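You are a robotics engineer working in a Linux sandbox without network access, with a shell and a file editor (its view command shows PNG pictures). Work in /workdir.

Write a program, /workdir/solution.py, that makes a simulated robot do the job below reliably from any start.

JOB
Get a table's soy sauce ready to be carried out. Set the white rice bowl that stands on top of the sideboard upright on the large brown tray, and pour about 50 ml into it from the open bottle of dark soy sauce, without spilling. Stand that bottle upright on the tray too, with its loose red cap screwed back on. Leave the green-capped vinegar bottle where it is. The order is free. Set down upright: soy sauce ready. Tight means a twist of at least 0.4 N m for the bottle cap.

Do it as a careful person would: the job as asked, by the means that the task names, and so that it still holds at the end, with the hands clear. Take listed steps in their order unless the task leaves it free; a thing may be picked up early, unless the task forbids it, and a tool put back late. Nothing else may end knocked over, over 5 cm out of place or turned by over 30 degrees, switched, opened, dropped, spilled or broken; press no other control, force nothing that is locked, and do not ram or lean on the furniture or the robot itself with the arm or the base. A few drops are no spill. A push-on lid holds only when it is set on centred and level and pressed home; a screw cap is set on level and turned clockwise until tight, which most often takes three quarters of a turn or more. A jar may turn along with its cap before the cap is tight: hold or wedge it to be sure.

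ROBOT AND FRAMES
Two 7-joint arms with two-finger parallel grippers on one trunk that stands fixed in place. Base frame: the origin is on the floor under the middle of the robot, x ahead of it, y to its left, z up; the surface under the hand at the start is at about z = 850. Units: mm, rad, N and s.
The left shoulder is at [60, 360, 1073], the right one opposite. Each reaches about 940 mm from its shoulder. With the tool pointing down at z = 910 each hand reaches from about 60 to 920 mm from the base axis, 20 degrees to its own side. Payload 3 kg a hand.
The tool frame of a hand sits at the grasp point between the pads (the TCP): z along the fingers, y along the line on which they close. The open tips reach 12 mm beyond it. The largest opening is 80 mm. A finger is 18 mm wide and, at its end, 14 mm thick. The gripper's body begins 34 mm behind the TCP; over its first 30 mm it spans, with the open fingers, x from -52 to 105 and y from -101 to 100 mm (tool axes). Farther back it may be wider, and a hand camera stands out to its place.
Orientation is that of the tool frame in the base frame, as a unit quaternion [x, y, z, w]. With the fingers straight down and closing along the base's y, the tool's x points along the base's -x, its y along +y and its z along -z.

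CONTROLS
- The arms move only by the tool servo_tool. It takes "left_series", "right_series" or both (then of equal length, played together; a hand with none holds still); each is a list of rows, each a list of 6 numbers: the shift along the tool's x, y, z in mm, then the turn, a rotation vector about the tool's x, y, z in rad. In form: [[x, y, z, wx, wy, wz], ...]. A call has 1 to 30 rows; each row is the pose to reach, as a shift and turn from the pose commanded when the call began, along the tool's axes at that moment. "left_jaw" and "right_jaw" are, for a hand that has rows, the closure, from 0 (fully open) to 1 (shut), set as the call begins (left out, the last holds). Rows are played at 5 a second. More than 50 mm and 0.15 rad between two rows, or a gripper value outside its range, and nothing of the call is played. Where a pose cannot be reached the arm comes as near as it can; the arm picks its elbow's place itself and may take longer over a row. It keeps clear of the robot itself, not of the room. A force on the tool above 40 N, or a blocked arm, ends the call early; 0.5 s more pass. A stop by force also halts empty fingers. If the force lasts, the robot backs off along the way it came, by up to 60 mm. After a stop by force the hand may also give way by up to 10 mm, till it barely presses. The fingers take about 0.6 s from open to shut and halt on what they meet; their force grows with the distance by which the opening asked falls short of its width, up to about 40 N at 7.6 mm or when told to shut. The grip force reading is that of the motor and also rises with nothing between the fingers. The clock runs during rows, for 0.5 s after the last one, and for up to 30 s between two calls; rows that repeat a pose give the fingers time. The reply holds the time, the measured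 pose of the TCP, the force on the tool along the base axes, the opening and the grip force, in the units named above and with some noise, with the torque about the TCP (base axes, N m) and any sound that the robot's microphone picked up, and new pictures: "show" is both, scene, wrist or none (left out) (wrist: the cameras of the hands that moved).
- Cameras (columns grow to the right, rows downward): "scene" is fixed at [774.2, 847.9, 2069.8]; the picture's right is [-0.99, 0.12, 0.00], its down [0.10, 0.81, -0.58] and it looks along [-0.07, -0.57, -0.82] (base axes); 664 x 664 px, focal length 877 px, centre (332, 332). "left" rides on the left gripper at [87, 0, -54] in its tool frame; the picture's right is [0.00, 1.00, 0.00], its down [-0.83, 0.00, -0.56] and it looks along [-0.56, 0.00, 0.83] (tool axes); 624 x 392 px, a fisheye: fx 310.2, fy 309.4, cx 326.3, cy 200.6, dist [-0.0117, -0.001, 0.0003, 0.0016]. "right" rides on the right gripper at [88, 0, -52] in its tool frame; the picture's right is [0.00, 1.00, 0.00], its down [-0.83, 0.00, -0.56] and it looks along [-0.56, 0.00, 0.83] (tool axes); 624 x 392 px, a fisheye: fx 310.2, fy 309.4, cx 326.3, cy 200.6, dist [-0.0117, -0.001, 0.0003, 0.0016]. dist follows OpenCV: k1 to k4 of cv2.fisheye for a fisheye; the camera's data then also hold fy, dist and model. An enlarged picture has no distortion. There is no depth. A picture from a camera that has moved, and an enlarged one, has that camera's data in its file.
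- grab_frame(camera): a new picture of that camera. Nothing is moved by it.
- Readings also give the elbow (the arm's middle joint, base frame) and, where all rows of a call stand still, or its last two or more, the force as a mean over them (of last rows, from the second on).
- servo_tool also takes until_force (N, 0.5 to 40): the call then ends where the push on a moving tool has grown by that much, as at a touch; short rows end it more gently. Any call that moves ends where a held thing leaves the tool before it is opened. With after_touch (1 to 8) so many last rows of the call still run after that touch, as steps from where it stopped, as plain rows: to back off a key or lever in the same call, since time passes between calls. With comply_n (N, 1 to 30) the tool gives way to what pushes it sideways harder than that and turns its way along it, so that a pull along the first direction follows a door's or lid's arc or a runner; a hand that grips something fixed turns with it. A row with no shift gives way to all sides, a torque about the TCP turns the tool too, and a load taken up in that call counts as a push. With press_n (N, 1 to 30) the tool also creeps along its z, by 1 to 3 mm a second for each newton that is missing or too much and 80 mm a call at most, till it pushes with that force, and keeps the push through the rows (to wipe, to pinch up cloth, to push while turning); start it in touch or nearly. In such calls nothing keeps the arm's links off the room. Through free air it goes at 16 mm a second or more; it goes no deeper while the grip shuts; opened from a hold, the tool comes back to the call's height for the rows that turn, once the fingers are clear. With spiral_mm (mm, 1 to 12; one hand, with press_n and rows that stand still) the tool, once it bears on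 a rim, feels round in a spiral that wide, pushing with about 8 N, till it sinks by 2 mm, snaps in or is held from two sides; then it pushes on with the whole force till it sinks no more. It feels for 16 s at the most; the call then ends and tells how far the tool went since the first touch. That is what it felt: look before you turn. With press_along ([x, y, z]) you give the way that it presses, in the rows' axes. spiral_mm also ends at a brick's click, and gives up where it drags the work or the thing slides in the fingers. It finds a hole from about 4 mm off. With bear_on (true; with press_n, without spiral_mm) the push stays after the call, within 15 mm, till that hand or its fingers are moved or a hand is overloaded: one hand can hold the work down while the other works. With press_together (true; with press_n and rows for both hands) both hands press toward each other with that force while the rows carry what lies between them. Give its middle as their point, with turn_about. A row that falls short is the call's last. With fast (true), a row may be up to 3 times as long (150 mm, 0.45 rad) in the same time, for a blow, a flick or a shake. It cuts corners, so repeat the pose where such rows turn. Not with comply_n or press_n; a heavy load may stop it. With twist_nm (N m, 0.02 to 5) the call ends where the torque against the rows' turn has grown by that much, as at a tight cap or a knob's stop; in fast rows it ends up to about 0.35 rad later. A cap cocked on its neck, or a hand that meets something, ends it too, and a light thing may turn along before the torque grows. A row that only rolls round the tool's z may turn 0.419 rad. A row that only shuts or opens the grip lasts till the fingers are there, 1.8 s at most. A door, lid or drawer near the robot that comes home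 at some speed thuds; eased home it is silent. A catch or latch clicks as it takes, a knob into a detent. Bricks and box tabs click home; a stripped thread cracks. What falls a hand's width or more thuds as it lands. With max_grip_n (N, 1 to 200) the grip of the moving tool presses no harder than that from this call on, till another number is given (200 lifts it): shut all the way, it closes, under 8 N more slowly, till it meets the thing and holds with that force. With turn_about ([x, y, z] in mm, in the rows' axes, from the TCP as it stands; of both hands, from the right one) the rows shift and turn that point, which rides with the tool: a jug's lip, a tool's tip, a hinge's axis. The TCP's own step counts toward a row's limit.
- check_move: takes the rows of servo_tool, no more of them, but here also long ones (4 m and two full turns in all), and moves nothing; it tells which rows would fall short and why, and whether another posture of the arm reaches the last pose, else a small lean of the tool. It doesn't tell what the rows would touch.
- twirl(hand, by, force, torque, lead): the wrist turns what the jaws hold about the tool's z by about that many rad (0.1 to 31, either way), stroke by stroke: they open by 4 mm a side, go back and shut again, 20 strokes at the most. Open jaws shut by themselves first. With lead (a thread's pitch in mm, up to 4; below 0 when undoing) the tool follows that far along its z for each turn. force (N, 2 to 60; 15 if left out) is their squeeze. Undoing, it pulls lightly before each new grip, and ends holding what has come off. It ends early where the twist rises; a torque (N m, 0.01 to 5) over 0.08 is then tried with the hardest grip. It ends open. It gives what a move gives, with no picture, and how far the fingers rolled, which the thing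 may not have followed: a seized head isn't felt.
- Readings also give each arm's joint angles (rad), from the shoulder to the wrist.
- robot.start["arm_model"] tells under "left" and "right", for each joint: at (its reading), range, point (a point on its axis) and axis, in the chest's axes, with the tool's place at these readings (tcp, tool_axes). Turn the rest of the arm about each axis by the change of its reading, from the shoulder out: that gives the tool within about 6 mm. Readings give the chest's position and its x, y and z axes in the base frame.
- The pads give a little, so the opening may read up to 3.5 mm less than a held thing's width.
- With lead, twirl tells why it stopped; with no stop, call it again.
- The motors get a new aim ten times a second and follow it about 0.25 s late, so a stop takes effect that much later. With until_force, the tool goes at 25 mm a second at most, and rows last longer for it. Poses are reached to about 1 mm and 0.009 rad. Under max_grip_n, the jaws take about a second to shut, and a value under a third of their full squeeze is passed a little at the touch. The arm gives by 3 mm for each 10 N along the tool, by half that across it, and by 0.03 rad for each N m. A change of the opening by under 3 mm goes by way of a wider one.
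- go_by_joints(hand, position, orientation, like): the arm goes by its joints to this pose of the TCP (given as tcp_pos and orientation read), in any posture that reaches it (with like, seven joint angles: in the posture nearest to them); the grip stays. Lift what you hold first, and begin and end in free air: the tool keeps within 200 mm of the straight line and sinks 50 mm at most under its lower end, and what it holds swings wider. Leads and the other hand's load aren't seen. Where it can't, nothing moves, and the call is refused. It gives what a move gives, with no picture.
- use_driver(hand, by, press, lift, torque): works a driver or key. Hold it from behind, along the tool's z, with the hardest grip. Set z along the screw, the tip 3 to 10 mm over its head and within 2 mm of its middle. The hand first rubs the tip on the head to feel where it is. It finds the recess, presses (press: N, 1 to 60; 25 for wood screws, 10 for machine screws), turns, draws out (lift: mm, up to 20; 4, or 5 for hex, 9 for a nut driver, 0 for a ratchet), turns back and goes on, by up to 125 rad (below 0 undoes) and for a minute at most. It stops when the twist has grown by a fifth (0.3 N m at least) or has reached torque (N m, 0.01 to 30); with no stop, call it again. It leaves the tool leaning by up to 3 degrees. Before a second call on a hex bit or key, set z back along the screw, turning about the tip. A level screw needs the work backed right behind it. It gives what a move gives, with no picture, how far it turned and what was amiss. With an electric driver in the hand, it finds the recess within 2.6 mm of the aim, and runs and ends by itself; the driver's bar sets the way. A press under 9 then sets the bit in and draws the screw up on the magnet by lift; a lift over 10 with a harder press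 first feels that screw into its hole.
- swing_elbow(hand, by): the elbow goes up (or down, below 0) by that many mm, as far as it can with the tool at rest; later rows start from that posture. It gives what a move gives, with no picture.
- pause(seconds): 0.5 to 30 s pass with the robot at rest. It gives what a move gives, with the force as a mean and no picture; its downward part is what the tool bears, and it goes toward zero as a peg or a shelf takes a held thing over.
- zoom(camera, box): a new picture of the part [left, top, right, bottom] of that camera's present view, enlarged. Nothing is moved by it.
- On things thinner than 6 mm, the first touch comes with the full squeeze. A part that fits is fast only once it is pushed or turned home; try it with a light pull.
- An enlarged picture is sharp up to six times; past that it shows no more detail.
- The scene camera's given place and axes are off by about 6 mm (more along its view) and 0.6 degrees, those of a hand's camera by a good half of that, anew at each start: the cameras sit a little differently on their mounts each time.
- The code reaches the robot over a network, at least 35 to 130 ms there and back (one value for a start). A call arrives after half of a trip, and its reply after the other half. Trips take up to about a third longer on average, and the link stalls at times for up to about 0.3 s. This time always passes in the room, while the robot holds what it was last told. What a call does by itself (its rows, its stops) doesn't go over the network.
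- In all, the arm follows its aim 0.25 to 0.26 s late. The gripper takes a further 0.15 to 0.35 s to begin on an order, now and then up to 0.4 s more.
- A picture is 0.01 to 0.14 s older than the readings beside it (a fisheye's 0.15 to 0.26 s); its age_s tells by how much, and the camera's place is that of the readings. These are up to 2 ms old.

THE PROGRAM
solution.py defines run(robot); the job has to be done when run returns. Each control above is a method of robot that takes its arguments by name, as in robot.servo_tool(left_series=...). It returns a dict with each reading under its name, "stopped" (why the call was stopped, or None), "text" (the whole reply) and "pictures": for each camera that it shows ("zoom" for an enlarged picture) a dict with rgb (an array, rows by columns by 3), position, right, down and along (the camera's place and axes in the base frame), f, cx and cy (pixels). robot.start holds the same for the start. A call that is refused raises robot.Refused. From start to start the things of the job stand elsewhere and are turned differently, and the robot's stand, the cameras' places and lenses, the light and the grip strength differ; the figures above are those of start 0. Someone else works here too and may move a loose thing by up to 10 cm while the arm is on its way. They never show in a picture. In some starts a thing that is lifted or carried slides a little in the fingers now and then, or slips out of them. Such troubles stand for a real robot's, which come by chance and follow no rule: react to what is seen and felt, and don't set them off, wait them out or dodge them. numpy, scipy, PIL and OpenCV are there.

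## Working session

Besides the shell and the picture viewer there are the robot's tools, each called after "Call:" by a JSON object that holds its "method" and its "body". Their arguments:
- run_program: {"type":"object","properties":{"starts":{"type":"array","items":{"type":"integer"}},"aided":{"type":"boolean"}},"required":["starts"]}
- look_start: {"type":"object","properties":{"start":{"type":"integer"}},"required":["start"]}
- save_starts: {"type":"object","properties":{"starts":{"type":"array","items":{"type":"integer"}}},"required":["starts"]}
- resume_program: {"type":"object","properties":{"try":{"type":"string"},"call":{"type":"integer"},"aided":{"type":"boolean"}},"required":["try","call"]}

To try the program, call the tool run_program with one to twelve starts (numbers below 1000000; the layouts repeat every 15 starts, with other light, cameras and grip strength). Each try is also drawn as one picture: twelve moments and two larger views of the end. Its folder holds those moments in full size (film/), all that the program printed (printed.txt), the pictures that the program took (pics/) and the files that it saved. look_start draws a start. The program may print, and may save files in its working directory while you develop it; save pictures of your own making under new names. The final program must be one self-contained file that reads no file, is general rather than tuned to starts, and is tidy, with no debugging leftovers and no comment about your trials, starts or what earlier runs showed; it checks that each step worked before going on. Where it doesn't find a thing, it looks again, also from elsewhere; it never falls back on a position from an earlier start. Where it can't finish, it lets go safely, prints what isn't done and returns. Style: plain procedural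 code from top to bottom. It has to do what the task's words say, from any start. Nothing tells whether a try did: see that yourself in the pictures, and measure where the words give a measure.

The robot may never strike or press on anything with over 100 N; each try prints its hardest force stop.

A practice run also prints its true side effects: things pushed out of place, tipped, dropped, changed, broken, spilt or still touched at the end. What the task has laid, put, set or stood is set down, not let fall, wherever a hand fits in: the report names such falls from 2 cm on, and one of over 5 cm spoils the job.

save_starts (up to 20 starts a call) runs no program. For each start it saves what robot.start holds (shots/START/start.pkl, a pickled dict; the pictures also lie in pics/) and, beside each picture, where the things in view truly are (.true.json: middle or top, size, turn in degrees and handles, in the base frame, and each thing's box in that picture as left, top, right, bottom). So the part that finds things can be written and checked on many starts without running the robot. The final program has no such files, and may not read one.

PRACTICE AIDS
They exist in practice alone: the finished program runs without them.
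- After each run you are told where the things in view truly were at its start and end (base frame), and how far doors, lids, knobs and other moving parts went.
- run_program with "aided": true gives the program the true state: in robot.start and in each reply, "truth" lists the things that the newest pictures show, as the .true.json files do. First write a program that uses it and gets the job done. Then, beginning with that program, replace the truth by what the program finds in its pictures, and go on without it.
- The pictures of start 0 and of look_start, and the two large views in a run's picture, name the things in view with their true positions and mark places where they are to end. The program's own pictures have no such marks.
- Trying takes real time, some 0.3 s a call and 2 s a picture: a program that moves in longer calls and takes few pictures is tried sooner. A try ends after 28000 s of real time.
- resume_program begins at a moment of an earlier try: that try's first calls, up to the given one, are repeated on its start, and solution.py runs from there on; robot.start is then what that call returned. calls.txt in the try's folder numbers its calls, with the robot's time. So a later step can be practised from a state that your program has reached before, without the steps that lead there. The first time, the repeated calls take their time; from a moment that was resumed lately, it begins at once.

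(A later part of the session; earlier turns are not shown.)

```bash
cd /workdir && for s in 107 105; do echo "=== $s"; cat runs/023_start$s/printed.txt | tail -30; grep -n -i "slip\|carry" runs/023_start$s/log.txt | head -80; done
```

```text
=== 107
[24 t41] Trying again: no place was found for the bowl.
[112 t217] The bowl holds about 51 ml.
[227 t398] Trying again: the bottle slipped out of the left hand.
[256 t439] Trying again: the bottle slipped out of the left hand.
[306 t512] Soy sauce ready.
7:[24 t40]     carry left bowl tcp [546.5, -204.0, 924.4] w 3.5 gf 39.0 F [0.2, -0.3, -0.8] M [-0.07, 0.03, -0.01] rows 3 []
9:[25 t41]     carry left bowl tcp [548.9, -235.6, 925.2] w 2.9 gf 39.0 F [0.1, -0.1, -1.1] M [-0.03, 0.04, 0.01] rows 11 []
11:[26 t48]     carry left bowl tcp [549.0, -236.4, 902.6] w 2.9 gf 38.5 F [-0.2, -0.6, -0.6] M [-0.02, -0.01, -0.01] rows 30 ["stopped in row 22 (left hand): the force on the tool changed by as much as was asked; the commanded pose now lies on the row's line, as far along as the tool got"]
20:[54 t92]     carry left bowl tcp [594.9, -155.7, 923.4] w 3.7 gf 39.1 F [-0.5, -0.2, -1.3] M [0.04, -0.03, -0.01] rows 3 []
21:[55 t93]     carry left bowl tcp [593.9, -156.4, 1069.3] w 3.7 gf 39.2 F [0.6, 0.4, -0.8] M [0.04, -0.02, 0.03] rows 8 []
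22:[56 t96]     carry left bowl tcp [690.2, 439.5, 1070.3] w 3.7 gf 38.8 F [-0.3, -0.1, -1.4] M [0.08, 0.0, 0.02] rows 26 []
24:[58 t102]     carry left bowl tcp [690.6, 439.6, 929.4] w 3.7 gf 39.2 F [-1.1, 0.5, -1.9] M [0.06, -0.07, -0.01] rows 8 []
26:[59 t105]     carry left bowl tcp [690.5, 438.9, 905.5] w 3.7 gf 38.6 F [-0.1, -0.8, -1.7] M [0.07, -0.02, 0.01] rows 30 ["stopped in row 23 (left hand): the force on the tool changed by as much as was asked; the commanded pose now lies on the row's line, as far along as the tool got"]
38:[87 t149]     carry left bottle tcp [551.0, 19.3, 941.1] w 49.0 gf 38.8 F [-0.3, 0.0, -2.5] M [0.0, -0.01, 0.02] rows 3 []
40:[89 t151]     carry left bottle tcp [551.8, 19.3, 1007.8] w 49.0 gf 39.1 F [0.0, -0.2, -2.9] M [0.01, -0.02, 0.0] rows 5 []
41:[90 t153]     carry left bottle tcp [679.2, 414.8, 1008.0] w 49.0 gf 37.5 F [-0.1, 0.1, -2.2] M [-0.01, 0.0, -0.01] rows 18 []
42:[91 t158]     carry left bottle tcp [680.9, 413.5, 988.1] w 49.0 gf 37.5 F [-0.2, -1.0, -1.7] M [0.0, -0.01, 0.03] rows 3 []
43:[92 t159]     carry left bottle tcp [680.2, 462.2, 982.6] w 49.0 gf 37.0 F [0.7, 0.2, -2.8] M [-0.04, -0.04, 0.01] rows 26 []
45:[93 t164]     carry left bottle tcp [680.2, 469.3, 943.5] w 49.0 gf 37.8 F [0.6, 0.2, -1.9] M [-0.04, 0.05, 0.0] rows 15 []
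47:[94 t168]     carry left bottle tcp [679.0, 470.4, 944.2] w 49.0 gf 37.1 F [0.0, 0.2, -1.5] M [-0.06, -0.01, 0.0] rows 8 []
49:[95 t170]     carry left bottle tcp [679.7, 469.6, 944.5] w 49.0 gf 37.2 F [0.0, -0.3, -3.0] M [-0.02, -0.02, 0.01] rows 8 []
51:[96 t173]     carry left bottle tcp [678.9, 470.3, 945.7] w 49.0 gf 37.1 F [-0.2, -0.5, -1.1] M [-0.02, 0.01, 0.0] rows 8 []
53:[97 t175]     carry left bottle tcp [679.2, 470.3, 946.1] w 49.0 gf 37.7 F [1.0, 0.4, -1.7] M [-0.07, 0.02, -0.01] rows 8 []
55:[98 t177]     carry left bottle tcp [679.3, 469.2, 946.5] w 49.0 gf 37.2 F [-0.5, -0.2, -1.1] M [-0.03, 0.03, 0.0] rows 8 []
57:[99 t180]     carry left bottle tcp [678.8, 469.5, 943.4] w 49.0 gf 37.4 F [0.2, -0.2, -2.4] M [-0.03, 0.0, 0.01] rows 14 []
58:[100 t183]     carry left bottle tcp [678.9, 469.5, 943.5] w 49.0 gf 37.7 F [0.2, -0.5, -2.5] M [-0.04, 0.0, -0.06] rows 2 []
60:[101 t184]     carry left bottle tcp [679.2, 469.5, 943.6] w 49.0 gf 37.3 F [-0.2, 0.4, -2.8] M [-0.03, -0.03, 0.02] rows 2 []
62:[102 t185]     carry left bottle tcp [679.2, 469.4, 945.7] w 49.0 gf 36.8 F [-1.1, -0.8, -2.8] M [-0.04, -0.01, 0.0] rows 9 []
64:[103 t188]     carry left bottle tcp [679.3, 469.0, 948.1] w 49.0 gf 37.6 F [-1.1, -1.3, -2.4] M [-0.01, 0.03, 0.01] rows 20 []
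66:[104 t192]     carry left bottle tcp [679.4, 469.9, 943.7] w 49.0 gf 37.4 F [0.2, 0.5, -2.0] M [-0.04, -0.03, -0.01] rows 14 []
67:[105 t196]     carry left bottle tcp [679.4, 469.9, 943.7] w 49.0 gf 37.4 F [0.3, 0.3, -2.8] M [0.01, 0.03, 0.01] rows 2 []
69:[106 t197]     carry left bottle tcp [678.5, 469.9, 944.1] w 49.0 gf 37.8 F [0.6, 0.0, -2.3] M [-0.02, -0.02, -0.02] rows 2 []
71:[107 t198]     carry left bottle tcp [679.0, 469.3, 946.4] w 49.0 gf 37.2 F [-0.3, 0.3, -1.9] M [-0.08, 0.01, 0.03] rows 9 []
73:[108 t200]     carry left bottle tcp [679.2, 468.8, 946.8] w 49.0 gf 37.2 F [-0.4, -0.8, -1.7] M [-0.01, -0.02, 0.01] rows 23 []
75:[109 t206]     carry left bottle tcp [679.0, 469.9, 945.0] w 49.0 gf 36.9 F [-0.3, 0.0, -1.9] M [-0.02, -0.04, -0.02] rows 14 []
76:[110 t209]     carry left bottle tcp [679.1, 470.1, 944.4] w 49.0 gf 37.4 F [0.0, 0.6, -2.2] M [-0.05, 0.01, -0.02] rows 2 []
78:[111 t210]     carry left bottle tcp [678.8, 470.6, 945.5] w 49.0 gf 37.1 F [0.3, 0.2, -1.6] M [-0.05, 0.01, 0.0] rows 2 []
80:[112 t211]     carry left bottle tcp [679.0, 414.0, 987.6] w 49.0 gf 37.5 F [0.0, -0.3, -0.9] M [0.0, 0.0, -0.01] rows 27 []
82:[113 t217]     carry left bottle tcp [678.9, 415.1, 1007.0] w 49.0 gf 37.5 F [-0.5, -0.4, -1.5] M [0.02, -0.02, 0.02] rows 3 []
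83:[114 t219]     carry left bottle tcp [561.4, -80.1, 1009.8] w 49.0 gf 36.7 F [0.4, 0.1, -1.6] M [0.0, -0.02, 0.0] rows 22 []
84:[115 t224]     carry left bottle tcp [558.2, -78.2, 1007.2] w 49.0 gf 37.1 F [-0.2, 0.4, -1.4] M [0.0, 0.04, 0.01] rows 3 []
86:[117 t225]     carry left bottle tcp [560.5, -79.1, 941.4] w 48.6 gf 36.6 F [0.2, -0.2, -2.1] M [-0.04, -0.02, 0.0] rows 5 []
88:[118 t227]     carry left bottle tcp [560.0, -79.1, 917.1] w 48.6 gf 36.6 F [-0.2, 0.3, -0.5] M [-0.01, 0.04, 0.02] rows 30 ["stopped in row 25 (left hand): the force on the tool changed by as much as was asked; the commanded pose now lies on the row's line, as far along as the tool got"]
100:[147 t272]     carry right cap tcp [777.8, -109.3, 892.0] w 28.7 gf 39.1 F [0.1, 0.0, 0.1] M [0.04, 0.01, -0.01] rows 3 []
101:[148 t273]     carry right cap tcp [777.2, -109.5, 1026.9] w 28.7 gf 38.5 F [0.8, -0.8, -0.2] M [0.02, 0.0, -0.01] rows 8 []
102:[149 t275]     carry right cap tcp [559.8, -74.5, 1028.4] w 28.7 gf 39.2 F [-0.4, -0.1, 0.1] M [0.02, 0.03, 0.02] rows 27 []
105:[154 t281]     carry right cap tcp [560.5, -77.2, 1004.3] w 28.7 gf 39.3 F [0.4, 0.3, -0.9] M [0.01, 0.01, 0.04] rows 3 []
107:[155 t283]     carry right cap tcp [560.2, -77.2, 989.7] w 28.7 gf 39.4 F [-0.1, 0.7, 0.3] M [-0.01, 0.0, 0.0] rows 30 ["stopped in row 23 (right hand): the force on the tool changed by as much as was asked; the commanded pose now lies on the row's line, as far along as the tool got"]
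129:[225 t392]     carry left bottle tcp [560.7, -77.2, 1005.8] w 29.0 gf 38.7 F [0.7, -0.5, -1.1] M [0.03, 0.0, 0.01] rows 3 []
130:[226 t394]     carry left bottle tcp [560.8, -77.2, 1029.5] w 29.0 gf 39.0 F [-0.3, 0.3, -2.1] M [0.0, 0.01, -0.01] rows 3 []
132:[227 t395]     carry left bottle tcp [599.6, 126.4, 1029.2] w 0.0 gf 30.1 F [0.7, 1.3, -0.4] M [-0.14, 0.05, -0.02] rows 16 ['stopped in row 11 (left hand): the held thing left the tool; the commanded pose is now the measured one']
133:[227 t398] Trying again: the bottle slipped out of the left hand.
140:[255 t436]     carry left bottle tcp [577.2, -11.6, 1004.9] w 28.8 gf 38.9 F [-0.5, 0.3, -2.5] M [-0.04, 0.04, -0.04] rows 3 []
142:[256 t437]     carry left bottle tcp [577.1, -11.2, 1026.8] w 0.0 gf 30.8 F [0.3, 0.1, 0.7] M [-0.02, 0.02, 0.01] rows 3 ['stopped in row 3 (left hand): the held thing left the tool; the commanded pose is now the measured one']
143:[256 t439] Trying again: the bottle slipped out of the left hand.
150:[283 t477]     carry left bottle tcp [578.7, -14.7, 1005.8] w 28.8 gf 38.7 F [-0.6, -0.1, -2.4] M [0.05, 0.01, 0.0] rows 3 []
151:[284 t478]     carry left bottle tcp [578.8, -14.8, 1029.0] w 28.8 gf 38.7 F [0.4, 0.9, -1.6] M [0.0, -0.02, -0.06] rows 3 []
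152:[285 t479]     carry left bottle tcp [637.0, 270.2, 1028.5] w 28.8 gf 39.0 F [-1.0, 0.1, -2.6] M [-0.02, -0.01, 0.01] rows 14 []
154:[287 t483]     carry left bottle tcp [636.3, 270.3, 1008.5] w 28.8 gf 39.4 F [-0.4, -0.9, -1.5] M [-0.01, 0.0, 0.01] rows 3 []
156:[288 t484]     carry left bottle tcp [636.1, 270.3, 984.5] w 28.8 gf 38.8 F [-0.5, 0.1, -2.0] M [0.01, 0.01, -0.04] rows 30 ["stopped in row 24 (left hand): the force on the tool changed by as much as was asked; the commanded pose now lies on the row's line, as far along as the tool got"]
=== 105
[84 t163] The bowl holds about 50 ml.
[224 t369] Trying again: the bottle slipped out of the left hand.
[228 t374] Trying again: the left hand fell short of its goal.
[247 t404] Trying again: the bottle has to be gripped another way.
[295 t475] Soy sauce ready.
7:[25 t40]     carry left bowl tcp [600.0, -138.8, 923.6] w 4.4 gf 41.9 F [0.1, -0.7, -2.0] M [0.1, 0.01, -0.01] rows 3 []
8:[26 t41]     carry left bowl tcp [600.2, -138.6, 948.9] w 4.4 gf 42.2 F [0.2, 0.2, -0.9] M [0.07, 0.0, -0.01] rows 3 []
9:[27 t43]     carry left bowl tcp [702.5, 349.8, 950.6] w 4.4 gf 41.6 F [-0.1, -0.2, -1.6] M [0.05, -0.01, -0.01] rows 22 []
11:[29 t48]     carry left bowl tcp [704.2, 349.9, 928.5] w 4.4 gf 42.2 F [-0.1, 0.5, -1.2] M [0.04, -0.01, 0.0] rows 3 []
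13:[30 t49]     carry left bowl tcp [703.6, 349.9, 909.0] w 4.4 gf 42.5 F [-0.3, 0.2, -0.6] M [0.06, -0.02, -0.03] rows 30 ["stopped in row 20 (left hand): the force on the tool changed by as much as was asked; the commanded pose now lies on the row's line, as far along as the tool got"]
25:[59 t97]     carry left bottle tcp [771.5, -13.9, 944.1] w 48.4 gf 42.2 F [-0.3, 1.6, -2.0] M [-0.04, -0.02, 0.02] rows 3 []
27:[61 t98]     carry left bottle tcp [771.9, -13.8, 1011.6] w 48.4 gf 41.8 F [-0.7, 1.2, -2.7] M [-0.02, -0.02, -0.02] rows 5 []
28:[62 t99]     carry left bottle tcp [704.8, 321.6, 1013.2] w 48.4 gf 42.6 F [0.5, 0.3, -3.3] M [0.01, -0.03, -0.01] rows 16 []
29:[63 t104]     carry left bottle tcp [703.7, 322.3, 992.5] w 48.4 gf 42.0 F [0.7, -0.6, -2.8] M [-0.01, -0.01, -0.02] rows 3 []
30:[64 t105]     carry left bottle tcp [705.0, 368.7, 984.2] w 48.4 gf 41.7 F [0.4, -0.4, -2.7] M [-0.02, -0.01, 0.03] rows 26 []
33:[65 t111]     carry left bottle tcp [703.9, 374.5, 945.6] w 48.4 gf 42.2 F [-0.1, 0.3, -1.5] M [-0.06, 0.04, 0.01] rows 15 []
35:[66 t114]     carry left bottle tcp [703.8, 375.7, 945.1] w 48.4 gf 41.2 F [0.2, -0.7, -2.6] M [-0.08, 0.03, -0.03] rows 8 []
37:[67 t117]     carry left bottle tcp [702.6, 375.1, 945.7] w 48.4 gf 42.1 F [-0.4, 0.1, -2.4] M [-0.04, 0.02, 0.0] rows 8 []
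39:[68 t119]     carry left bottle tcp [703.7, 375.3, 945.6] w 48.4 gf 41.8 F [0.2, -0.4, -2.7] M [-0.04, -0.01, 0.0] rows 8 []
41:[69 t121]     carry left bottle tcp [703.6, 375.4, 946.3] w 47.8 gf 41.3 F [0.5, 0.4, -2.6] M [-0.04, -0.01, -0.02] rows 8 []
43:[70 t123]     carry left bottle tcp [703.2, 375.2, 947.3] w 47.8 gf 41.8 F [-0.7, 0.1, -2.0] M [-0.04, 0.02, 0.01] rows 8 []
45:[71 t126]     carry left bottle tcp [703.2, 374.4, 944.4] w 47.8 gf 41.6 F [0.2, -0.4, -2.9] M [-0.05, -0.02, 0.02] rows 14 []
46:[72 t129]     carry left bottle tcp [703.3, 374.5, 944.6] w 47.8 gf 41.4 F [-0.8, 0.3, -2.9] M [-0.01, 0.0, 0.04] rows 2 []
48:[73 t130]     carry left bottle tcp [703.5, 375.5, 944.4] w 47.8 gf 41.9 F [0.3, -0.9, -2.5] M [-0.05, 0.03, -0.01] rows 2 []
50:[74 t131]     carry left bottle tcp [703.3, 375.4, 946.8] w 47.8 gf 41.2 F [0.3, -0.4, -2.0] M [-0.05, 0.0, -0.01] rows 10 []
52:[75 t134]     carry left bottle tcp [703.1, 373.9, 947.1] w 47.8 gf 41.8 F [-0.4, 0.3, -2.5] M [-0.04, 0.0, 0.02] rows 23 []
54:[76 t139]     carry left bottle tcp [703.1, 375.0, 945.4] w 47.8 gf 41.8 F [-0.4, -1.3, -1.7] M [-0.06, 0.01, 0.0] rows 14 []
55:[77 t142]     carry left bottle tcp [703.3, 375.3, 944.9] w 47.8 gf 41.5 F [0.1, 1.0, -2.1] M [-0.05, -0.02, -0.02] rows 2 []
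57:[78 t143]     carry left bottle tcp [704.0, 376.4, 945.1] w 47.8 gf 41.8 F [-0.6, -0.6, -1.6] M [-0.02, 0.0, 0.0] rows 2 []
59:[79 t144]     carry left bottle tcp [703.2, 374.5, 947.0] w 47.8 gf 41.1 F [0.4, 0.5, -2.1] M [-0.06, -0.02, 0.0] rows 9 []
61:[80 t147]     carry left bottle tcp [703.4, 373.8, 947.1] w 47.8 gf 40.9 F [0.7, 0.4, -1.7] M [-0.03, 0.0, 0.01] rows 20 []
63:[81 t151]     carry left bottle tcp [703.6, 374.5, 945.4] w 47.8 gf 41.3 F [0.0, -0.8, -2.9] M [-0.04, 0.0, 0.02] rows 14 []
64:[82 t155]     carry left bottle tcp [703.6, 374.7, 944.9] w 47.8 gf 41.1 F [0.1, -0.4, -2.4] M [-0.01, 0.0, -0.01] rows 2 []
66:[83 t156]     carry left bottle tcp [702.5, 375.7, 945.4] w 47.8 gf 41.8 F [0.2, -0.3, -1.8] M [-0.01, 0.01, -0.02] rows 2 []
68:[84 t157]     carry left bottle tcp [703.2, 323.9, 991.2] w 47.8 gf 41.4 F [-0.5, 0.6, -1.9] M [0.01, -0.02, -0.01] rows 27 []
70:[85 t163]     carry left bottle tcp [703.2, 323.7, 1010.7] w 47.8 gf 41.8 F [0.1, 0.6, -0.6] M [0.01, 0.03, 0.04] rows 3 []
71:[86 t164]     carry left bottle tcp [606.1, -239.5, 1012.7] w 47.8 gf 41.1 F [-1.0, 0.7, -1.0] M [-0.03, 0.02, 0.02] rows 24 []
73:[88 t169]     carry left bottle tcp [605.1, -239.1, 944.9] w 47.8 gf 41.8 F [-0.7, -0.9, -1.9] M [-0.06, 0.03, 0.01] rows 5 []
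75:[89 t171]     carry left bottle tcp [605.2, -238.9, 919.0] w 47.8 gf 41.2 F [-0.3, 0.4, -0.8] M [-0.03, 0.02, 0.02] rows 30 ["stopped in row 26 (left hand): the force on the tool changed by as much as was asked; the commanded pose now lies on the row's line, as far along as the tool got"]
87:[121 t216]     carry right cap tcp [829.2, -111.4, 893.2] w 28.8 gf 42.0 F [0.0, 0.1, 0.2] M [0.0, -0.01, -0.01] rows 3 []
88:[122 t217]     carry right cap tcp [829.5, -112.3, 914.4] w 28.8 gf 42.3 F [0.5, 0.8, 0.5] M [-0.01, 0.0, 0.01] rows 3 []
89:[123 t218]     carry right cap tcp [741.0, -174.5, 912.4] w 28.8 gf 42.0 F [0.6, -0.3, -0.7] M [0.02, 0.01, -0.02] rows 20 []
90:[124 t223]     carry right cap tcp [740.6, -173.3, 894.2] w 28.8 gf 41.9 F [0.3, 0.4, 0.3] M [0.01, 0.01, 0.0] rows 3 []
92:[125 t224]     carry right cap tcp [742.0, -173.1, 868.0] w 28.8 gf 42.0 F [0.3, -0.2, 0.2] M [-0.01, 0.0, 0.02] rows 30 ["stopped in row 25 (right hand): the force on the tool changed by as much as was asked; the commanded pose now lies on the row's line, as far along as the tool got"]
100:[144 t250]     carry right cap tcp [744.4, -178.9, 890.7] w 28.1 gf 41.6 F [-0.2, 0.4, -0.7] M [0.02, 0.02, -0.03] rows 3 []
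101:[145 t252]     carry right cap tcp [744.3, -178.5, 1029.0] w 28.1 gf 42.0 F [-0.1, 0.1, -0.8] M [0.01, -0.01, 0.02] rows 8 []
102:[146 t254]     carry right cap tcp [604.7, -239.5, 1028.9] w 28.1 gf 41.6 F [0.4, -0.8, -0.3] M [-0.01, 0.0, 0.01] rows 12 []
105:[151 t257]     carry right cap tcp [605.1, -239.6, 1004.3] w 28.1 gf 42.3 F [0.2, 0.8, 0.3] M [0.0, 0.01, 0.02] rows 3 []
106:[152 t258]     carry right cap tcp [605.1, -240.4, 1005.6] w 28.1 gf 41.9 F [0.7, -0.4, -1.3] M [-0.01, 0.01, 0.04] rows 3 []
108:[153 t259]     carry right cap tcp [605.5, -240.6, 989.5] w 28.1 gf 41.5 F [0.4, -0.2, 0.2] M [0.01, 0.02, 0.01] rows 30 ["stopped in row 26 (right hand): the force on the tool changed by as much as was asked; the commanded pose now lies on the row's line, as far along as the tool got"]
128:[223 t366]     carry left bottle tcp [603.4, -242.0, 1006.3] w 28.9 gf 42.1 F [-0.1, -1.0, -1.8] M [0.0, 0.0, -0.03] rows 3 []
130:[224 t367]     carry left bottle tcp [602.7, -242.6, 1030.0] w 0.1 gf 32.5 F [0.4, 0.2, -0.9] M [0.0, 0.01, 0.03] rows 3 ['stopped in row 3 (left hand): the held thing left the tool; the commanded pose is now the measured one']
131:[224 t369] Trying again: the bottle slipped out of the left hand.
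144:[272 t438]     carry left bottle tcp [602.7, -248.8, 1007.2] w 28.6 gf 42.2 F [0.7, -0.2, -1.2] M [0.0, -0.01, -0.06] rows 3 []
145:[273 t440]     carry left bottle tcp [603.2, -249.0, 1030.0] w 28.6 gf 42.2 F [-0.9, 0.4, -2.0] M [0.04, 0.03, -0.02] rows 3 []
146:[274 t441]     carry left bottle tcp [680.9, 180.3, 1031.6] w 28.6 gf 42.2 F [0.0, -0.8, -1.4] M [0.03, 0.02, 0.04] rows 19 []
148:[276 t446]     carry left bottle tcp [681.1, 181.2, 1011.9] w 28.6 gf 42.5 F [0.7, 0.7, -1.5] M [0.02, 0.0, 0.02] rows 3 []
150:[277 t448]     carry left bottle tcp [681.5, 181.4, 986.4] w 28.6 gf 41.8 F [0.3, 0.5, -1.8] M [0.0, -0.02, 0.01] rows 30 ["stopped in row 25 (left hand): the force on the tool changed by as much as was asked; the commanded pose now lies on the row's line, as far along as the tool got"]
```

```bash
cd /workdir && cat p/a_head.py p/b_arm.py p/e_clear.py p/f_move.py
```

```text
"""Puts the rice bowl on the tray, pours about 50 ml of soy sauce into it, screws the
bottle's cap back on and stands the bottle on the tray. Units: mm, rad, N, s."""
import functools
import heapq
import itertools
import math

import cv2
import numpy as np
from scipy.optimize import least_squares
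from scipy.spatial.distance import cdist
from scipy.spatial.transform import Rotation

rad = math.radians
UP = np.array([0., 0., 1.])
HANDS = ('left', 'right')

TABLE = 850.                      # height of the sideboard's top
TRAY_FLOOR, TRAY_RIM = 4., 22.    # above the table
TRAY_OUTER = np.array([215., 160.])
TRAY_FLAT = np.array([185., 130.])
BOWL_HEIGHT, BOTTLE_HEIGHT = 59., 133.
RING_HEIGHT = 115.5               # the red ring under the bottle's thread
CAP_HEIGHT = 16.
SEATED, CLOSED = 139., 136.3      # the cap's top over the bottle's foot, before and after screwing

# Radius and height of the upright cylinder that holds each thing.
BULK = {'bowl': (54, 59), 'bottle': (25, 137), 'cap': (15, 16), 'vinegar': (25, 137),
        'tin': (50, 116), 'pot': (150, 247)}

SEEN_Y = (-600., 620.)            # the stretch of the sideboard that is looked over and worked on
LIFT = 25.                        # a carried thing's least height over its floor
HOVER = 178.                      # the TCP's height for looking down on the bottle or the bowl
WANTED = 50.                      # ml of sauce
TIGHT = 0.6                       # N m aimed for on the cap

STATE = {}                        # the newest readings
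ARM = {}                          # each arm's kinematic model
WORLD = {}                        # each thing's foot point; the tray's pose; the table's edges
ROUGH = {}                        # each thing's foot point as the last survey gave it
MOUNT = {}                        # each hand camera's offset from its given place, in its own axes
WOOD = {}                         # the table's colour in each hand camera
GRIP = {}                         # the grip that each hand has on a thing, or is about to take
FAILED = []                       # the grips that could not be taken
CARRYING = set()                  # the hands that have lifted their thing
TURNS = []                        # how far each stroke has turned the cap
DONE = set()                      # what has been achieved so far


class Trouble(Exception):
    """A step could not be done as planned."""


class Rethink(Trouble):
    """A closer look has spoilt the plan; what is known of the table still holds."""


# ---------------------------------------------------------------- the arms

def read_arms(start):
    axes, origin = np.array(start['chest axes'], float).T, np.array(start['chest position'], float)
    for hand in HANDS:
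        model = start['arm_model'][hand]
        axis = np.array(model['axis']) @ axes.T
        axis /= np.linalg.norm(axis, axis=1)[:, None]
        ARM[hand] = dict(at=np.array(model['at']), limits=np.array(model['range']).T, axis=axis,
                         cross=np.array([[[0, -z, y], [z, 0, -x], [-y, x, 0]] for x, y, z in axis]),
                         point=np.array(model['point']) @ axes.T + origin,
                         tcp=axes @ model['tcp'] + origin, tool=axes @ np.array(model['tool_axes']).T)


def forward(hand, q):
    """The tool's place and axes, and each joint's point and axis, at the joint angles q."""
    arm = ARM[hand]
    change = (q - arm['at'])[:, None, None]
    turns = np.eye(3) + np.sin(change) * arm['cross'] + (1 - np.cos(change)) * (arm['cross'] @ arm['cross'])
    R, shift, points, axes = np.eye(3), np.zeros(3), [], []
    for turn, point, axis in zip(turns, arm['point'], arm['axis']):
        points.append(R @ point + shift)
        axes.append(R @ axis)
        R = R @ turn
        shift = points[-1] - R @ point
    return R @ arm['tcp'] + shift, R @ arm['tool'], np.array(points), np.array(axes)


def rotation(vector):
    return cv2.Rodrigues(np.array(vector, float))[0]


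def turn_between(R0, R1):
    """The rotation vector, in base axes, that takes R0 to R1."""
    return cv2.Rodrigues(R1 @ R0.T)[0][:, 0]


def inverse(hand, target, q, margin):
    """Joint angles near q that reach a pose and stay a margin inside their limits, or None."""
    low, high = ARM[hand]['limits'] + [[margin], [-margin]]
    q = np.clip(q, low, high)
    for _ in range(40):
        p, R, points, axes = forward(hand, q)
        error = np.r_[(target[0] - p) / 300, turn_between(R, target[1])]
        if np.linalg.norm(error) < 2e-3:
            return q
        J = np.vstack([np.cross(axes, p - points).T / 300, axes.T])
        for _ in range(2):
            step = J.T @ np.linalg.solve(J @ J.T + 1e-3 * np.eye(6), error)
            J[:, ((q <= low) & (step < 0)) | ((q >= high) & (step > 0))] = 0
        q = np.clip(q + step * min(1, 0.4 / (abs(step).max() + 1e-9)), low, high)
    return None


def frame(azimuth, pitch):
    """Tool axes with the fingers toward an azimuth and pitched down; the camera is on top."""
    z = np.array([math.cos(azimuth) * math.cos(pitch), math.sin(azimuth) * math.cos(pitch), -math.sin(pitch)])
    x = np.array([math.cos(azimuth) * math.sin(pitch), math.sin(azimuth) * math.sin(pitch), math.cos(pitch)])
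    return np.c_[x, np.cross(z, x), z]


def heading(azimuth):
    return np.array([math.cos(azimuth), math.sin(azimuth), 0.])


def posture(hand, target):
    """Joint angles for a pose with the elbow up, or None."""
    if target[1][2, 2] > -0.6:
        return inverse(hand, target, np.array([0.3, 0.4, 0.2, 2.2, 1.4, 1.2, 0.5]), 0.2)
    way = target[0] - ARM[hand]['point'][1]
    swing = math.atan2(way[1], way[0]) * ARM[hand]['axis'][0, 2]
    q = np.array([swing, 0.2, 0., 1.7, 0., 1.2, ARM[hand]['limits'][:, 6].mean()])
    _, R, _, axes = forward(hand, q)
    q[6] += turn_between(R, target[1]) @ axes[6]
    return inverse(hand, target, q, 0.2)


def between(a, b, share):
    return a[0] + share * (b[0] - a[0]), rotation(share * turn_between(a[1], b[1])) @ a[1]


def steps_needed(a, b, shift, turn):
    return max(1, math.ceil(max(np.linalg.norm(b[0] - a[0]) / shift, np.linalg.norm(turn_between(a[1], b[1])) / turn)))


def spread(poses):
    """Close poses along the straight legs from one pose to the next."""
    path = [poses[0]]
    for a, b in zip(poses, poses[1:]):
        n = steps_needed(a, b, 20., 0.15)
        path += [between(a, b, (k + 1) / n) for k in range(n)]
    return path


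# ---------------------------------------------------------------- keeping clear of things

def block(xs, ys, zs):
    lines = [np.linspace(a, b, 2 + int(abs(b - a) / 26)) for a, b in (xs, ys, zs)]
    return np.stack(np.meshgrid(*lines), -1).reshape(-1, 3)


# Points that fill the gripper's body, its mount, the camera and the wrist, in tool axes.
HAND_BODY = np.concatenate([
    block((-20, 20), (-101, 101), (-34, -45)), block((-32, 32), (-101, 101), (-60, -100)),
    block((-40, 40), (-101, 101), (-110, -155)), block((-42, 42), (-42, 42), (-175, -250)),
    block((-52, -29), (-16, 16), (-42, -78)), block((70, 105), (-14, 14), (-36, -72)),
    block((35, 70), (-8, 8), (-55, -90))])


@functools.cache
def hand_shape(opening):
    half = opening / 2
    return np.concatenate([HAND_BODY] + [block((-10, 10), (side * half, side * (half + thick)), zs)
                                         for side in (-1, 1) for thick, zs in ((14, (12, -8)), (30, (-20, -34)))])


def loaded_shape(grip):
    radius, height = BULK[grip['name']]
    load = np.array([radius * heading(a) + z * UP for a in np.arange(12) * math.pi / 6 for z in (0, height / 2, height)])
    return np.concatenate([hand_shape(grip['opening']), grip['foot'] + load @ grip['axes'].T])


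def arm_balls(hand, q):
    """Centres and radii of balls that cover the forearm with its housing on the inner side (the first nine) and the hand."""
    p, R, points, axes = forward(hand, q)
    forearm = np.linspace(points[3], points[5], 6)
    housing = forearm[3:] + axes[5] * (70 if hand == 'right' else -70)
    on_hand = np.array([[0, 0, -207], [0, 60, -125], [0, -60, -125], [0, 60, -65], [0, -60, -65], [87, 0, -54]])
    return np.r_[forearm, housing, p + on_hand @ R.T], np.array([62] * 9 + [55, 50, 50, 45, 45, 20])


def in_tray_axes(points):
    middle, yaw = WORLD['tray']
    return (points[..., :2] - middle) @ turned(yaw)


def inside_tray(foot):
    """How far a point lies inside the tray's flat floor; below zero outside it."""
    return -tray_distance(in_tray_axes(foot), TRAY_FLAT, 20.)


def on_floor(point):
    return np.r_[point[:2], TABLE + (TRAY_FLOOR if inside_tray(point) > 0 else 0.)]


def gaps(points, skip=None, hand=None):
    """Each point's distance from the wall, the tray's rim, the things and the other arm.
    Till the table has been looked over, all of it counts as taken."""
    def solid(aside, top):
        above = points[:, 2] - top
        return np.hypot(np.maximum(aside, 0), np.maximum(above, 0)) + np.minimum(np.maximum(aside, above), 0)
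    found = [points[:, 2] - TABLE - BULK['pot'][1]]
    if 'tray' in WORLD:
        normal, front, wall = WORLD['edges']
        depth = points[:, :2] @ normal
        rim = np.maximum(tray_distance(in_tray_axes(points), TRAY_OUTER, 45.), inside_tray(points))
        found = [wall - depth, solid(rim, TABLE + TRAY_RIM), np.maximum(points[:, 1] - SEEN_Y[0], front - depth)]
    for name, (radius, height) in BULK.items():
        if name != skip and name in WORLD:
            found.append(solid(np.linalg.norm(points[:, :2] - WORLD[name][:2], axis=1) - radius, WORLD[name][2] + height))
    if hand:
        other = HANDS[hand == 'left']
        centres, radii = arm_balls(other, joints(other))
        found.append((cdist(points, centres) - radii).min(1))
    return np.min(found, axis=0)


def room(hand, poses, shape, skip=None):
    """The least clearance of a hand's shape on its way through some poses."""
    return gaps(np.concatenate([p + shape @ R.T for p, R in spread(poses)]), skip, hand).min()


def forearm_clear(hand, postures, skip=None):
    balls = np.concatenate([arm_balls(hand, q)[0][:9] for q in postures])
    return min(gaps(balls, skip, hand).min(), balls[:, 2].min() - TABLE) > 75


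def follow(hand, poses, q, skip=None):
    """The joint angles after moving through some poses from q; None if the arm can't do it."""
    postures = []
    for target in spread(poses)[1:]:
        q = inverse(hand, target, q, 0.08)
        if q is None:
            return None
        postures.append(q)
    return q if forearm_clear(hand, postures, skip) else None


def raised(target, level):
    return np.r_[target[0][:2], max(level, target[0][2])], target[1]


def safe_level(R):
    """The TCP height at which the whole hand is above the bottles."""
    return TABLE + 158 - (hand_shape(80) @ R[2]).min()


def route(hand, start, goal, q, shape, skip):
    """A way up, across and down at the lowest clear level: its three poses and the last joint angles."""
    for lift in range(0, 280, 20):
        level = max(start[0][2], goal[0][2]) + lift
        up, over = raised(start, level), raised(goal, level)
        if room(hand, [up, over], shape, skip) > 18:
            if room(hand, [over, goal], shape, skip) < 5:
                return None
            q = follow(hand, [start, up, over, goal], q, skip)
            return None if q is None else ([up, over, goal], q)
    return None


# ---------------------------------------------------------------- moving

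def remember(reply):
    STATE.update(reply)
    return reply


def pose(hand):
    return np.array(STATE[hand + '_tcp_pos'], float), Rotation.from_quat(STATE[hand + '_orientation']).as_matrix()


def joints(hand):
    return np.array(STATE[hand + '_joint angles'], float)


def gripping(hand):
    width = GRIP[hand]['width']
    return max(width / 3, width - 5) < STATE[hand + '_width'] < width + 5


def play(robot, hand, poses, **options):
    p0, R0 = pose(hand)
    rows = [np.r_[R0.T @ (p - p0), R0.T @ turn_between(R0, R)].tolist() for p, R in poses]
    reply = remember(robot.servo_tool(**{hand + '_series': rows}, **options))
    if hand in CARRYING and not gripping(hand):
        CARRYING.remove(hand)
        raise Trouble(f"the {GRIP[hand]['name']} slipped out of the {hand} hand")
    return reply


def glide(robot, hand, goal, within=3., **options):
    """Moves smoothly in a straight line and makes sure that the hand got there."""
    for _ in range(3):
        start = pose(hand)
        if steps_needed(start, goal, within, 0.015) == 1:
            return
        n = steps_needed(start, goal, 26., 0.09) + 2
        if n > 30:
            glide(robot, hand, between(start, goal, 0.5), within, **options)
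            return glide(robot, hand, goal, within, **options)
        shares = (1 - np.cos(np.arange(1, n + 1) / n * math.pi)) / 2
        reply = play(robot, hand, [between(start, goal, share) for share in shares], **options)
        if reply['stopped']:
            raise Trouble(f"the {hand} hand was stopped: {reply['stopped']}")
    if steps_needed(pose(hand), goal, 4., 0.03) > 1:
        raise Trouble(f'the {hand} hand fell short of its goal')


def feel_down(robot, hand, depth, force):
    """Sinks slowly till the hand is pushed back. Tells whether it was."""
    p, R = pose(hand)
    poses = [(p - sunk * UP, R) for sunk in np.linspace(0, depth, 31)[1:]]
    return bool(play(robot, hand, poses, until_force=force)['stopped'])


def set_jaw(robot, hand, opening):
    remember(robot.servo_tool(**{hand + '_series': [[0.] * 6], hand + '_jaw': 1 - opening / 80}))


def pulled_in(hand, target, level):
    """A pose raised to a level, and drawn toward the shoulder so that it stays in reach."""
    p, R = raised(target, level)
    inward = (ARM[hand]['point'][1] - p) * [1, 1, 0]
    far = np.linalg.norm(inward)
    return p + inward / far * (p[2] - target[0][2]) * 0.5 * ramp(far, 550, 750), R


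def swing_over(robot, hand, goal, q):
    """Rises till the arm can swing by its joints to above a pose, and does so. Tells whether it could."""
    for level in range(int(TABLE) + 220, int(TABLE) + 480, 40):
        up, over = pulled_in(hand, pose(hand), level), pulled_in(hand, goal, level)
        q0, q1 = follow(hand, [pose(hand), up], joints(hand)), follow(hand, [goal, over], q)
        if q0 is None or q1 is None:
            continue
        swing = np.linspace(q0, q1, 12)
        poses = [forward(hand, angles)[:2] for angles in swing]
        if room(hand, poses, hand_shape(80)) < 45 or not forearm_clear(hand, swing):
            continue
        glide(robot, hand, up)
        try:
            reply = remember(robot.go_by_joints(hand=hand, position=over[0].tolist(), like=q1.tolist(),
                                                orientation=Rotation.from_matrix(over[1]).as_quat().tolist()))
        except robot.Refused:
            continue
        if reply['stopped']:
            raise Trouble(f"the {hand} hand was stopped: {reply['stopped']}")
        return True
    return False


def high_pose(x, y, pitch=rad(97)):
    """A pose from which a hand's camera overlooks the table."""
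    return np.array([x, y, TABLE + 410]), frame(math.pi, pitch)


def fly(robot, hand, goal, q):
    """Takes an empty hand over everything to a pose that is also above everything, into the posture q.
    Where the direct swing isn't clear, it goes by way of a high pose near the robot."""
    if q is None:
        raise Trouble(f'the {hand} hand does not reach that far')
    glide(robot, hand, raised(pose(hand), safe_level(pose(hand)[1])))
    stopovers = [high_pose(400., y if hand == 'left' else -y) for y in (100., 250., -50.)]
    while not swing_over(robot, hand, goal, q):
        if not stopovers:
            raise Trouble(f'no way was found for the {hand} arm')
        stopover = stopovers.pop(0)
        swing_over(robot, hand, stopover, posture(hand, stopover))
    glide(robot, hand, goal)


def overlook(robot, hand, *place):
    target = high_pose(*place)
    if steps_needed(pose(hand), target, 3., 0.015) > 1:
        fly(robot, hand, target, posture(hand, target))


def park(robot, hand):
    overlook(robot, hand, 350., 430. if hand == 'left' else -430.)
```

```bash
cd /workdir && cat p/h_grip.py p/i_pour.py
```

```text
# ---------------------------------------------------------------- picking up and setting down

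def make_grip(name, azimuth, R, offset, way, opening, width, cost):
    """A way to hold a thing. It keeps, in tool axes, the thing's foot point and axes (x toward the
    azimuth) and the way out to where the open hand is clear of it."""
    return dict(name=name, azimuth=azimuth, foot=-R.T @ offset, axes=R.T @ rotation(azimuth * UP), way=R.T @ way,
                opening=opening, width=width, cost=cost)


def rim_grips():
    """Pinches of the bowl's wall from above, leaning like the wall."""
    return [make_grip('bowl', azimuth, frame(azimuth, rad(90)) @ rotation([side * rad(11), 0, 0]),
                      side * 50.2 * heading(azimuth - rad(90)) + 49 * UP, 40 * UP, 40, 3.6, 2 * abs(azimuth - math.pi))
            for azimuth in np.radians(np.arange(0, 360, 15)) for side in (-1, 1)]


def top_grips(name, top, leans, width=28.6):
    """Grips from above on the cap or the bottle's neck. A hand that leans toward its
    camera also grips a little to that side, which keeps its back off a neighbour."""
    return [make_grip(name, azimuth, frame(azimuth, rad(90 + lean)),
                      (top + abs(lean) / 9) * UP + max(lean, 0) / 4 * heading(azimuth), 35 * UP, 50, width,
                      2 * abs(azimuth - rad(220)) + (12 + abs(lean) / 4 if lean else 0))
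            for azimuth in np.radians(np.arange(40, 400, 15)) for lean in leans]


def side_grip(azimuth, pitch, height, beyond, cost=0.):
    R = frame(azimuth, rad(pitch))
    return make_grip('bottle', azimuth, R, height * UP - beyond * heading(azimuth), -55 * R[:, 2], 80, 48.1,
                     cost + 5 * abs(azimuth + rad(80)))


SIDE_AZIMUTHS = np.radians(np.arange(-140, -19, 7.5))
LEANS = (0, 12, 24, -20, -40)


def pouring_grips():
    return [side_grip(azimuth, *style) for azimuth in SIDE_AZIMUTHS for style in ((12, 66, 2, 0), (19, 69, 3, 12))]


def holding_grips():
    """Low, level grips that leave room above the bottle for the other hand."""
    return [side_grip(azimuth, 8, 55, 4) for azimuth in SIDE_AZIMUTHS if rad(-106) < azimuth < rad(-44)]


def grip_pose(grip, foot, azimuth=None, tilt=0.):
    """The hand's pose when the gripped thing has its foot at a point, faces an azimuth and tilts that way."""
    R = rotation((grip['azimuth'] if azimuth is None else azimuth) * UP) @ rotation([0, tilt, 0]) @ grip['axes'].T
    return foot - R @ grip['foot'], R


def way_out(grip, at):
    """The poses from a grip to above everything."""
    near = at[0] + at[1] @ grip['way'], at[1]
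    return [at, near, raised(near, safe_level(at[1]))]


def grip_room(hand, grip, at):
    """The open hand's least clearance at a grip and on its way out."""
    shape = hand_shape(grip['opening']) @ at[1].T
    at, near, above = (p for p, _ in way_out(grip, at))
    return gaps(np.concatenate([p + shape for p in (at, (at + near) / 2, near, above)]), grip['name'], hand).min()


def usable(hand, grips, foot, least=5.):
    """The grips that can be taken on a thing at a place, with their joint angles. The roomy and cheap
    ones come first, those like a failed one later; a grip's room is only worked out when it could be the next."""
    def failures(grip):
        return sum(old['name'] == grip['name'] and abs(old['azimuth'] - grip['azimuth']) < rad(20) for old in FAILED)
    queue = [(grip['cost'] + 8 * failures(grip), k, False) for k, grip in enumerate(grips)]
    heapq.heapify(queue)
    while queue:
        cost, k, measured = heapq.heappop(queue)
        at = grip_pose(grips[k], foot)
        if measured:
            q = posture(hand, at)
            if q is not None and follow(hand, way_out(grips[k], at), q) is not None:
                yield grips[k], q
        elif (clear := grip_room(hand, grips[k], at)) > least:
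            heapq.heappush(queue, (cost + np.interp(clear, [0, 12, 30], [54, 18, 0]), k, True))


def way_to_spot(hand, grip, start, q, spots):
    """The first of some spots to which a gripped thing can be carried and where it can be let go:
    the route, the foot point and the azimuth. A spot is a foot point and an azimuth, or None for any."""
    for foot, azimuth in spots:
        for azimuth in grip['azimuth'] + np.radians([0, 45, -45, 90, -90]) if azimuth is None else [azimuth]:
            at = grip_pose(grip, foot, azimuth)
            if posture(hand, at) is None or grip_room(hand, grip, at) < 12:
                continue
            way = route(hand, start, grip_pose(grip, foot + LIFT * UP, azimuth), q, loaded_shape(grip), grip['name'])
            if way and follow(hand, [way[0][-1]] + way_out(grip, at), way[1], grip['name']) is not None:
                return way[0], foot, azimuth
    return None


def choose_grip(hand, grips, onward, least=5.):
    """The best grip after which onward(hand, grip, lifted pose, joint angles) finds a way, or None."""
    foot = WORLD[grips[0]['name']]
    for grip, q in itertools.islice(usable(hand, grips, foot, least), 12):
        if onward(hand, grip, grip_pose(grip, foot + LIFT * UP), q):
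            return grip
    return None


def take(robot, hand, grip):
    """Comes down to a thing, looking at it twice on the way, and shuts the fingers on it."""
    name = grip['name']
    FAILED.append(grip)
    for stage in (2, 1, 0):
        at = grip_pose(grip, WORLD[name])
        way, q = way_out(grip, at), posture(hand, at)
        q = None if q is None else follow(hand, way, q)
        if q is None or grip_room(hand, grip, at) < 2:
            raise Rethink(f'the {name} has to be gripped another way')
        if stage == 2:
            fly(robot, hand, way[2], q)
            set_jaw(robot, hand, grip['opening'])
            locate(robot, hand, name)
        elif stage == 1:
            glide(robot, hand, way[2], within=8.)
            glide(robot, hand, way[1])
            before = WORLD[name]
            if np.linalg.norm((locate(robot, hand, name)[0] - before)[:2]) > 12:
                raise Trouble(f'the {name} has been moved')
        else:
            GRIP[hand] = dict(grip)
            glide(robot, hand, way[1])
            glide(robot, hand, at, within=1., until_force=4.)
    set_jaw(robot, hand, 0)
    if not gripping(hand):
        raise Trouble(f'the {hand} hand missed the {name}')
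    FAILED.pop()
    # The fingers centre the thing between them; across them it stays where it stood.
    p, R = pose(hand)
    GRIP[hand]['foot'] = np.where([True, False, True], R.T @ (WORLD[name] - p), grip['foot'])


def pick_up(robot, hand, grip):
    take(robot, hand, grip)
    CARRYING.add(hand)
    p, R = pose(hand)
    glide(robot, hand, (p + LIFT * UP, R))


def check_bottle(robot, view=None):
    """Measures by its red ring how the open bottle sits in the left hand. A clear shift of the
    ring along the fingers means that the bottle has turned between the pads."""
    grip = GRIP['left']
    p, R = pose('left')
    foot, axes = p + R @ grip['foot'], R @ grip['axes']
    view = view or wide_view(robot, 'left')
    seen, share = fit_outline(view, 'bottle', foot, axes)
    ahead, ring = (seen - foot) @ axes[:, 0], seen + RING_HEIGHT * axes[:, 2]
    if abs(ahead) > 1.8:
        axes = axes @ rotation([0, math.atan2(ahead, (ring - p) @ axes[:, 2]), 0])
        seen, share = fit_outline(view, 'bottle', ring - RING_HEIGHT * axes[:, 2], axes)
    if share < 0.5:
        raise Trouble('the bottle does not sit well in the fingers')
    grip['foot'], grip['axes'] = R.T @ (seen - p), R.T @ axes


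def withdraw(robot, hand):
    """Opens the fingers and draws them off the thing."""
    CARRYING.discard(hand)
    grip = GRIP.pop(hand)
    set_jaw(robot, hand, grip['opening'])
    glide(robot, hand, way_out(grip, pose(hand))[1])


def set_down(robot, hand, spots):
    """Carries the thing to the first fitting spot that spots() names, stands it there and checks that it stands."""
    grip = GRIP[hand]
    for _ in range(3):
        plan = way_to_spot(hand, grip, pose(hand), joints(hand), spots())
        if plan is None:
            raise Trouble(f"no place was found for the {grip['name']}")
        (up, over, _), foot, azimuth = plan
        glide(robot, hand, up)
        glide(robot, hand, over)
        if inside_tray(foot) < 0 or not tray_moved(robot, hand):
            break
    if shape_of(grip['name']) == 'bottle' and grip['opening'] == 80:
        check_bottle(robot)
    glide(robot, hand, grip_pose(grip, foot + LIFT * UP, azimuth))
    if not feel_down(robot, hand, LIFT + 10, 3.):
        raise Trouble(f"nothing was felt under the {grip['name']}")
    WORLD[grip['name']] = foot
    withdraw(robot, hand)
    locate(robot, hand, grip['name'])


def move_thing(robot, hand, grips, spots):
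    """Picks a thing up and sets it down at one of some spots. Tells whether this hand could."""
    places = spots()
    grip = choose_grip(hand, grips, lambda *state: way_to_spot(*state, places))
    if grip:
        pick_up(robot, hand, grip)
        set_down(robot, hand, spots)
    return bool(grip)


def ranked_places(cost, apart=35.):
    """Foot points all over the table, cheapest first and some way apart. Those that cost inf are left out."""
    normal, front, wall = WORLD['edges']
    points = plane(np.arange(front - 50, wall, 10.), np.arange(*SEEN_Y, 10.), TABLE).reshape(-1, 3)
    costs = cost(points)
    while np.isfinite(costs.min()):
        best = points[costs.argmin()]
        yield on_floor(best)
        costs[np.linalg.norm(points - best, axis=1) < apart] = np.inf


def table_places(name, ideal, space):
    """Free places for a thing on the bare table, near an ideal point and with some space round them if possible."""
    def cost(points):
        normal, front, _ = WORLD['edges']
        free = gaps(points, name) - BULK[name][0]
        fits = (free > 20) & (inside_tray(points) < 0) & (points[:, :2] @ normal > front + BULK[name][0] + 30)
        return np.where(fits, np.linalg.norm(points[:, :2] - ideal, axis=1) + 4 * np.maximum(space - free, 0), np.inf)
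    return ranked_places(cost)


def tray_places(name, ideal):
    """Free places for a thing well inside the tray, near an ideal point."""
    def cost(points):
        free = gaps(points, name) - BULK[name][0]
        fits = (free > 15) & (inside_tray(points) > 0)
        return np.where(fits, np.linalg.norm(points[:, :2] - ideal, axis=1) + 4 * np.maximum(40 - free, 0), np.inf)
    return ranked_places(cost)


def any_way_round(places, count=6):
    return [(foot, None) for foot in itertools.islice(places, count)]


def on_tray(name):
    return inside_tray(WORLD[name]) > BULK[name][0] - 5


# ---------------------------------------------------------------- pouring

# The bowl's inner wall as (radius, height over its foot), and the bottle's outer wall likewise.
BOWL_INSIDE = np.array([(20, 8.5), (28.5, 11), (32.5, 14.3), (35.6, 18), (38.7, 22.6), (42.6, 30), (45.7, 37), (47.8, 47.5)])
BOTTLE_SIDE = np.array([(25, 0), (25, 81), (13, 112), (15, 115), (12, BOTTLE_HEIGHT)])
LOOK_TILT, FIRST_TILT, LAST_TILT = rad(54), rad(70), rad(102)
FLOW = 6.2 / rad(1)               # ml that leave the bottle for each further rad of tilt


def pour_pose(grip, bowl, azimuth, tilt):
    """The hand's pose with the bottle tilted and its lip over the bowl, as low as the rim allows.
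    Up to LOOK_TILT the whole bottle stays above the rim, beyond it only the part over the bowl."""
    axes = rotation(azimuth * UP) @ rotation([0, tilt, 0])
    heights = np.linspace(0, BOTTLE_HEIGHT, 60)
    side = np.c_[np.interp(heights, *BOTTLE_SIDE.T[::-1]), np.zeros(60), heights] @ axes.T
    lip, side = side[-1], side - side[-1]
    span = 52 + 90 * ramp(tilt, LOOK_TILT + rad(14), LOOK_TILT)
    height = 9 - side[side @ heading(azimuth) > -span, 2].min()
    return grip_pose(grip, bowl + (BOWL_HEIGHT + height) * UP - 8 * heading(azimuth) - lip, azimuth, tilt)


def way_to_pour(hand, grip, start, q):
    """A route to over the bowl and an azimuth from which the bottle can be tilted all the way, or None."""
    for azimuth in np.radians([-90, -105, -75, -120]):
        path = [pour_pose(grip, WORLD['bowl'], azimuth, tilt) for tilt in np.linspace(0, LAST_TILT, 12)]
        if room(hand, path, hand_shape(grip['width']), 'bottle') > 8:
            way = route(hand, start, path[0], q, loaded_shape(grip), 'bottle')
            if way and follow(hand, path, way[1], 'bottle') is not None:
                return way[0], azimuth
    return None


def pool_volume(view, bowl, azimuth):
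    """The millilitres in the bowl, from the height at which its inner wall turns from dark to white."""
    heights = np.arange(BOWL_INSIDE[0, 1], BOWL_INSIDE[-1, 1], 0.1)
    radii = np.interp(heights, *BOWL_INSIDE.T[::-1])
    angles = azimuth + math.pi + np.radians(np.r_[-100:-34:3, 35:101:3])
    wall = bowl + np.array([radii[:, None] * heading(a) + heights[:, None] * UP for a in angles])
    shade = sample(view['rgb'][..., 2].copy(), project(view, wall), np.nan)
    shade = shade[np.isfinite(shade).mean(1) > 0.6]
    if len(shade) < 8:
        raise Trouble('the inside of the bowl is not in view')
    dark = shade < 0.55 * np.nanmedian(shade[:, heights > 35], axis=1)[:, None]
    wet = dark.sum(0) > 0.5 * np.isfinite(shade).sum(0)
    level = np.cumsum(np.r_[0, 2 * wet - 1]).argmax()
    return math.pi * np.sum(radii[:level] ** 2) * 0.1 / 1000


def bottle_tilt():
    return math.acos(min(1., (pose('left')[1] @ GRIP['left']['axes'])[2, 2]))


def tilt_bottle(robot, azimuth, end, step, dwell=1):
    """Tilts the bottle about its lip by a step a row, the last 6 degrees upward more slowly. Gives the view then."""
    tilts = [bottle_tilt()]
    while tilts[-1] != end:
        limit = rad(0.7) if 0 < end - tilts[-1] < rad(6) else step
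        tilts.append(np.clip(end, tilts[-1] - limit, tilts[-1] + limit))
    tilts = tilts[1:] + [end] * dwell
    for k in range(0, len(tilts), 30):
        poses = [pour_pose(GRIP['left'], WORLD['bowl'], azimuth, tilt) for tilt in tilts[k:k + 30]]
        reply = play(robot, 'left', poses, show='wrist' if k + 30 >= len(tilts) else 'none')
        if reply['stopped']:
            raise Trouble(f"the pouring hand was stopped: {reply['stopped']}")
    return make_view('left', reply['pictures']['left'])


def read_bowl(robot, view, azimuth):
    """Checks in the pouring hand's view that bottle and bowl are where they should be. Gives the millilitres."""
    check_bottle(robot, view)
    bowl, share = fit_outline(view, 'bowl', WORLD['bowl'])
    if share < 0.4 or np.linalg.norm(bowl - WORLD['bowl']) > 12:
        raise Trouble('the bowl is not under the bottle')
    WORLD['bowl'] = on_floor(bowl)
    return pool_volume(view, bowl, azimuth)


def pour(robot, azimuth):
    """Tilts the bottle on till it runs, and then pours smaller and smaller portions. After each the
    bottle is tilted back, as only a pool at rest can be measured well. Gives the millilitres."""
    def tilt_and_read(*how):
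        return read_bowl(robot, tilt_bottle(robot, azimuth, *how), azimuth)

    volume, tilt, running = tilt_and_read(LOOK_TILT, rad(3)), FIRST_TILT, False
    while volume < WANTED - 2.5 and tilt < LAST_TILT:
        lacking = WANTED - volume
        step = min(lacking, 4 + 0.6 * lacking) / FLOW
        tilt += step if running else min(step, rad(2.5))
        if running:
            tilt_and_read(tilt - rad(6), rad(3))
        running |= abs(tilt_and_read(tilt, rad(3), 14 if running else 4) - volume) > 1
        if running:
            tilt_bottle(robot, azimuth, tilt - rad(14), rad(4), 10)
            volume = np.mean([tilt_and_read(tilt - rad(14), rad(4)) for _ in range(2)])
    return volume
```

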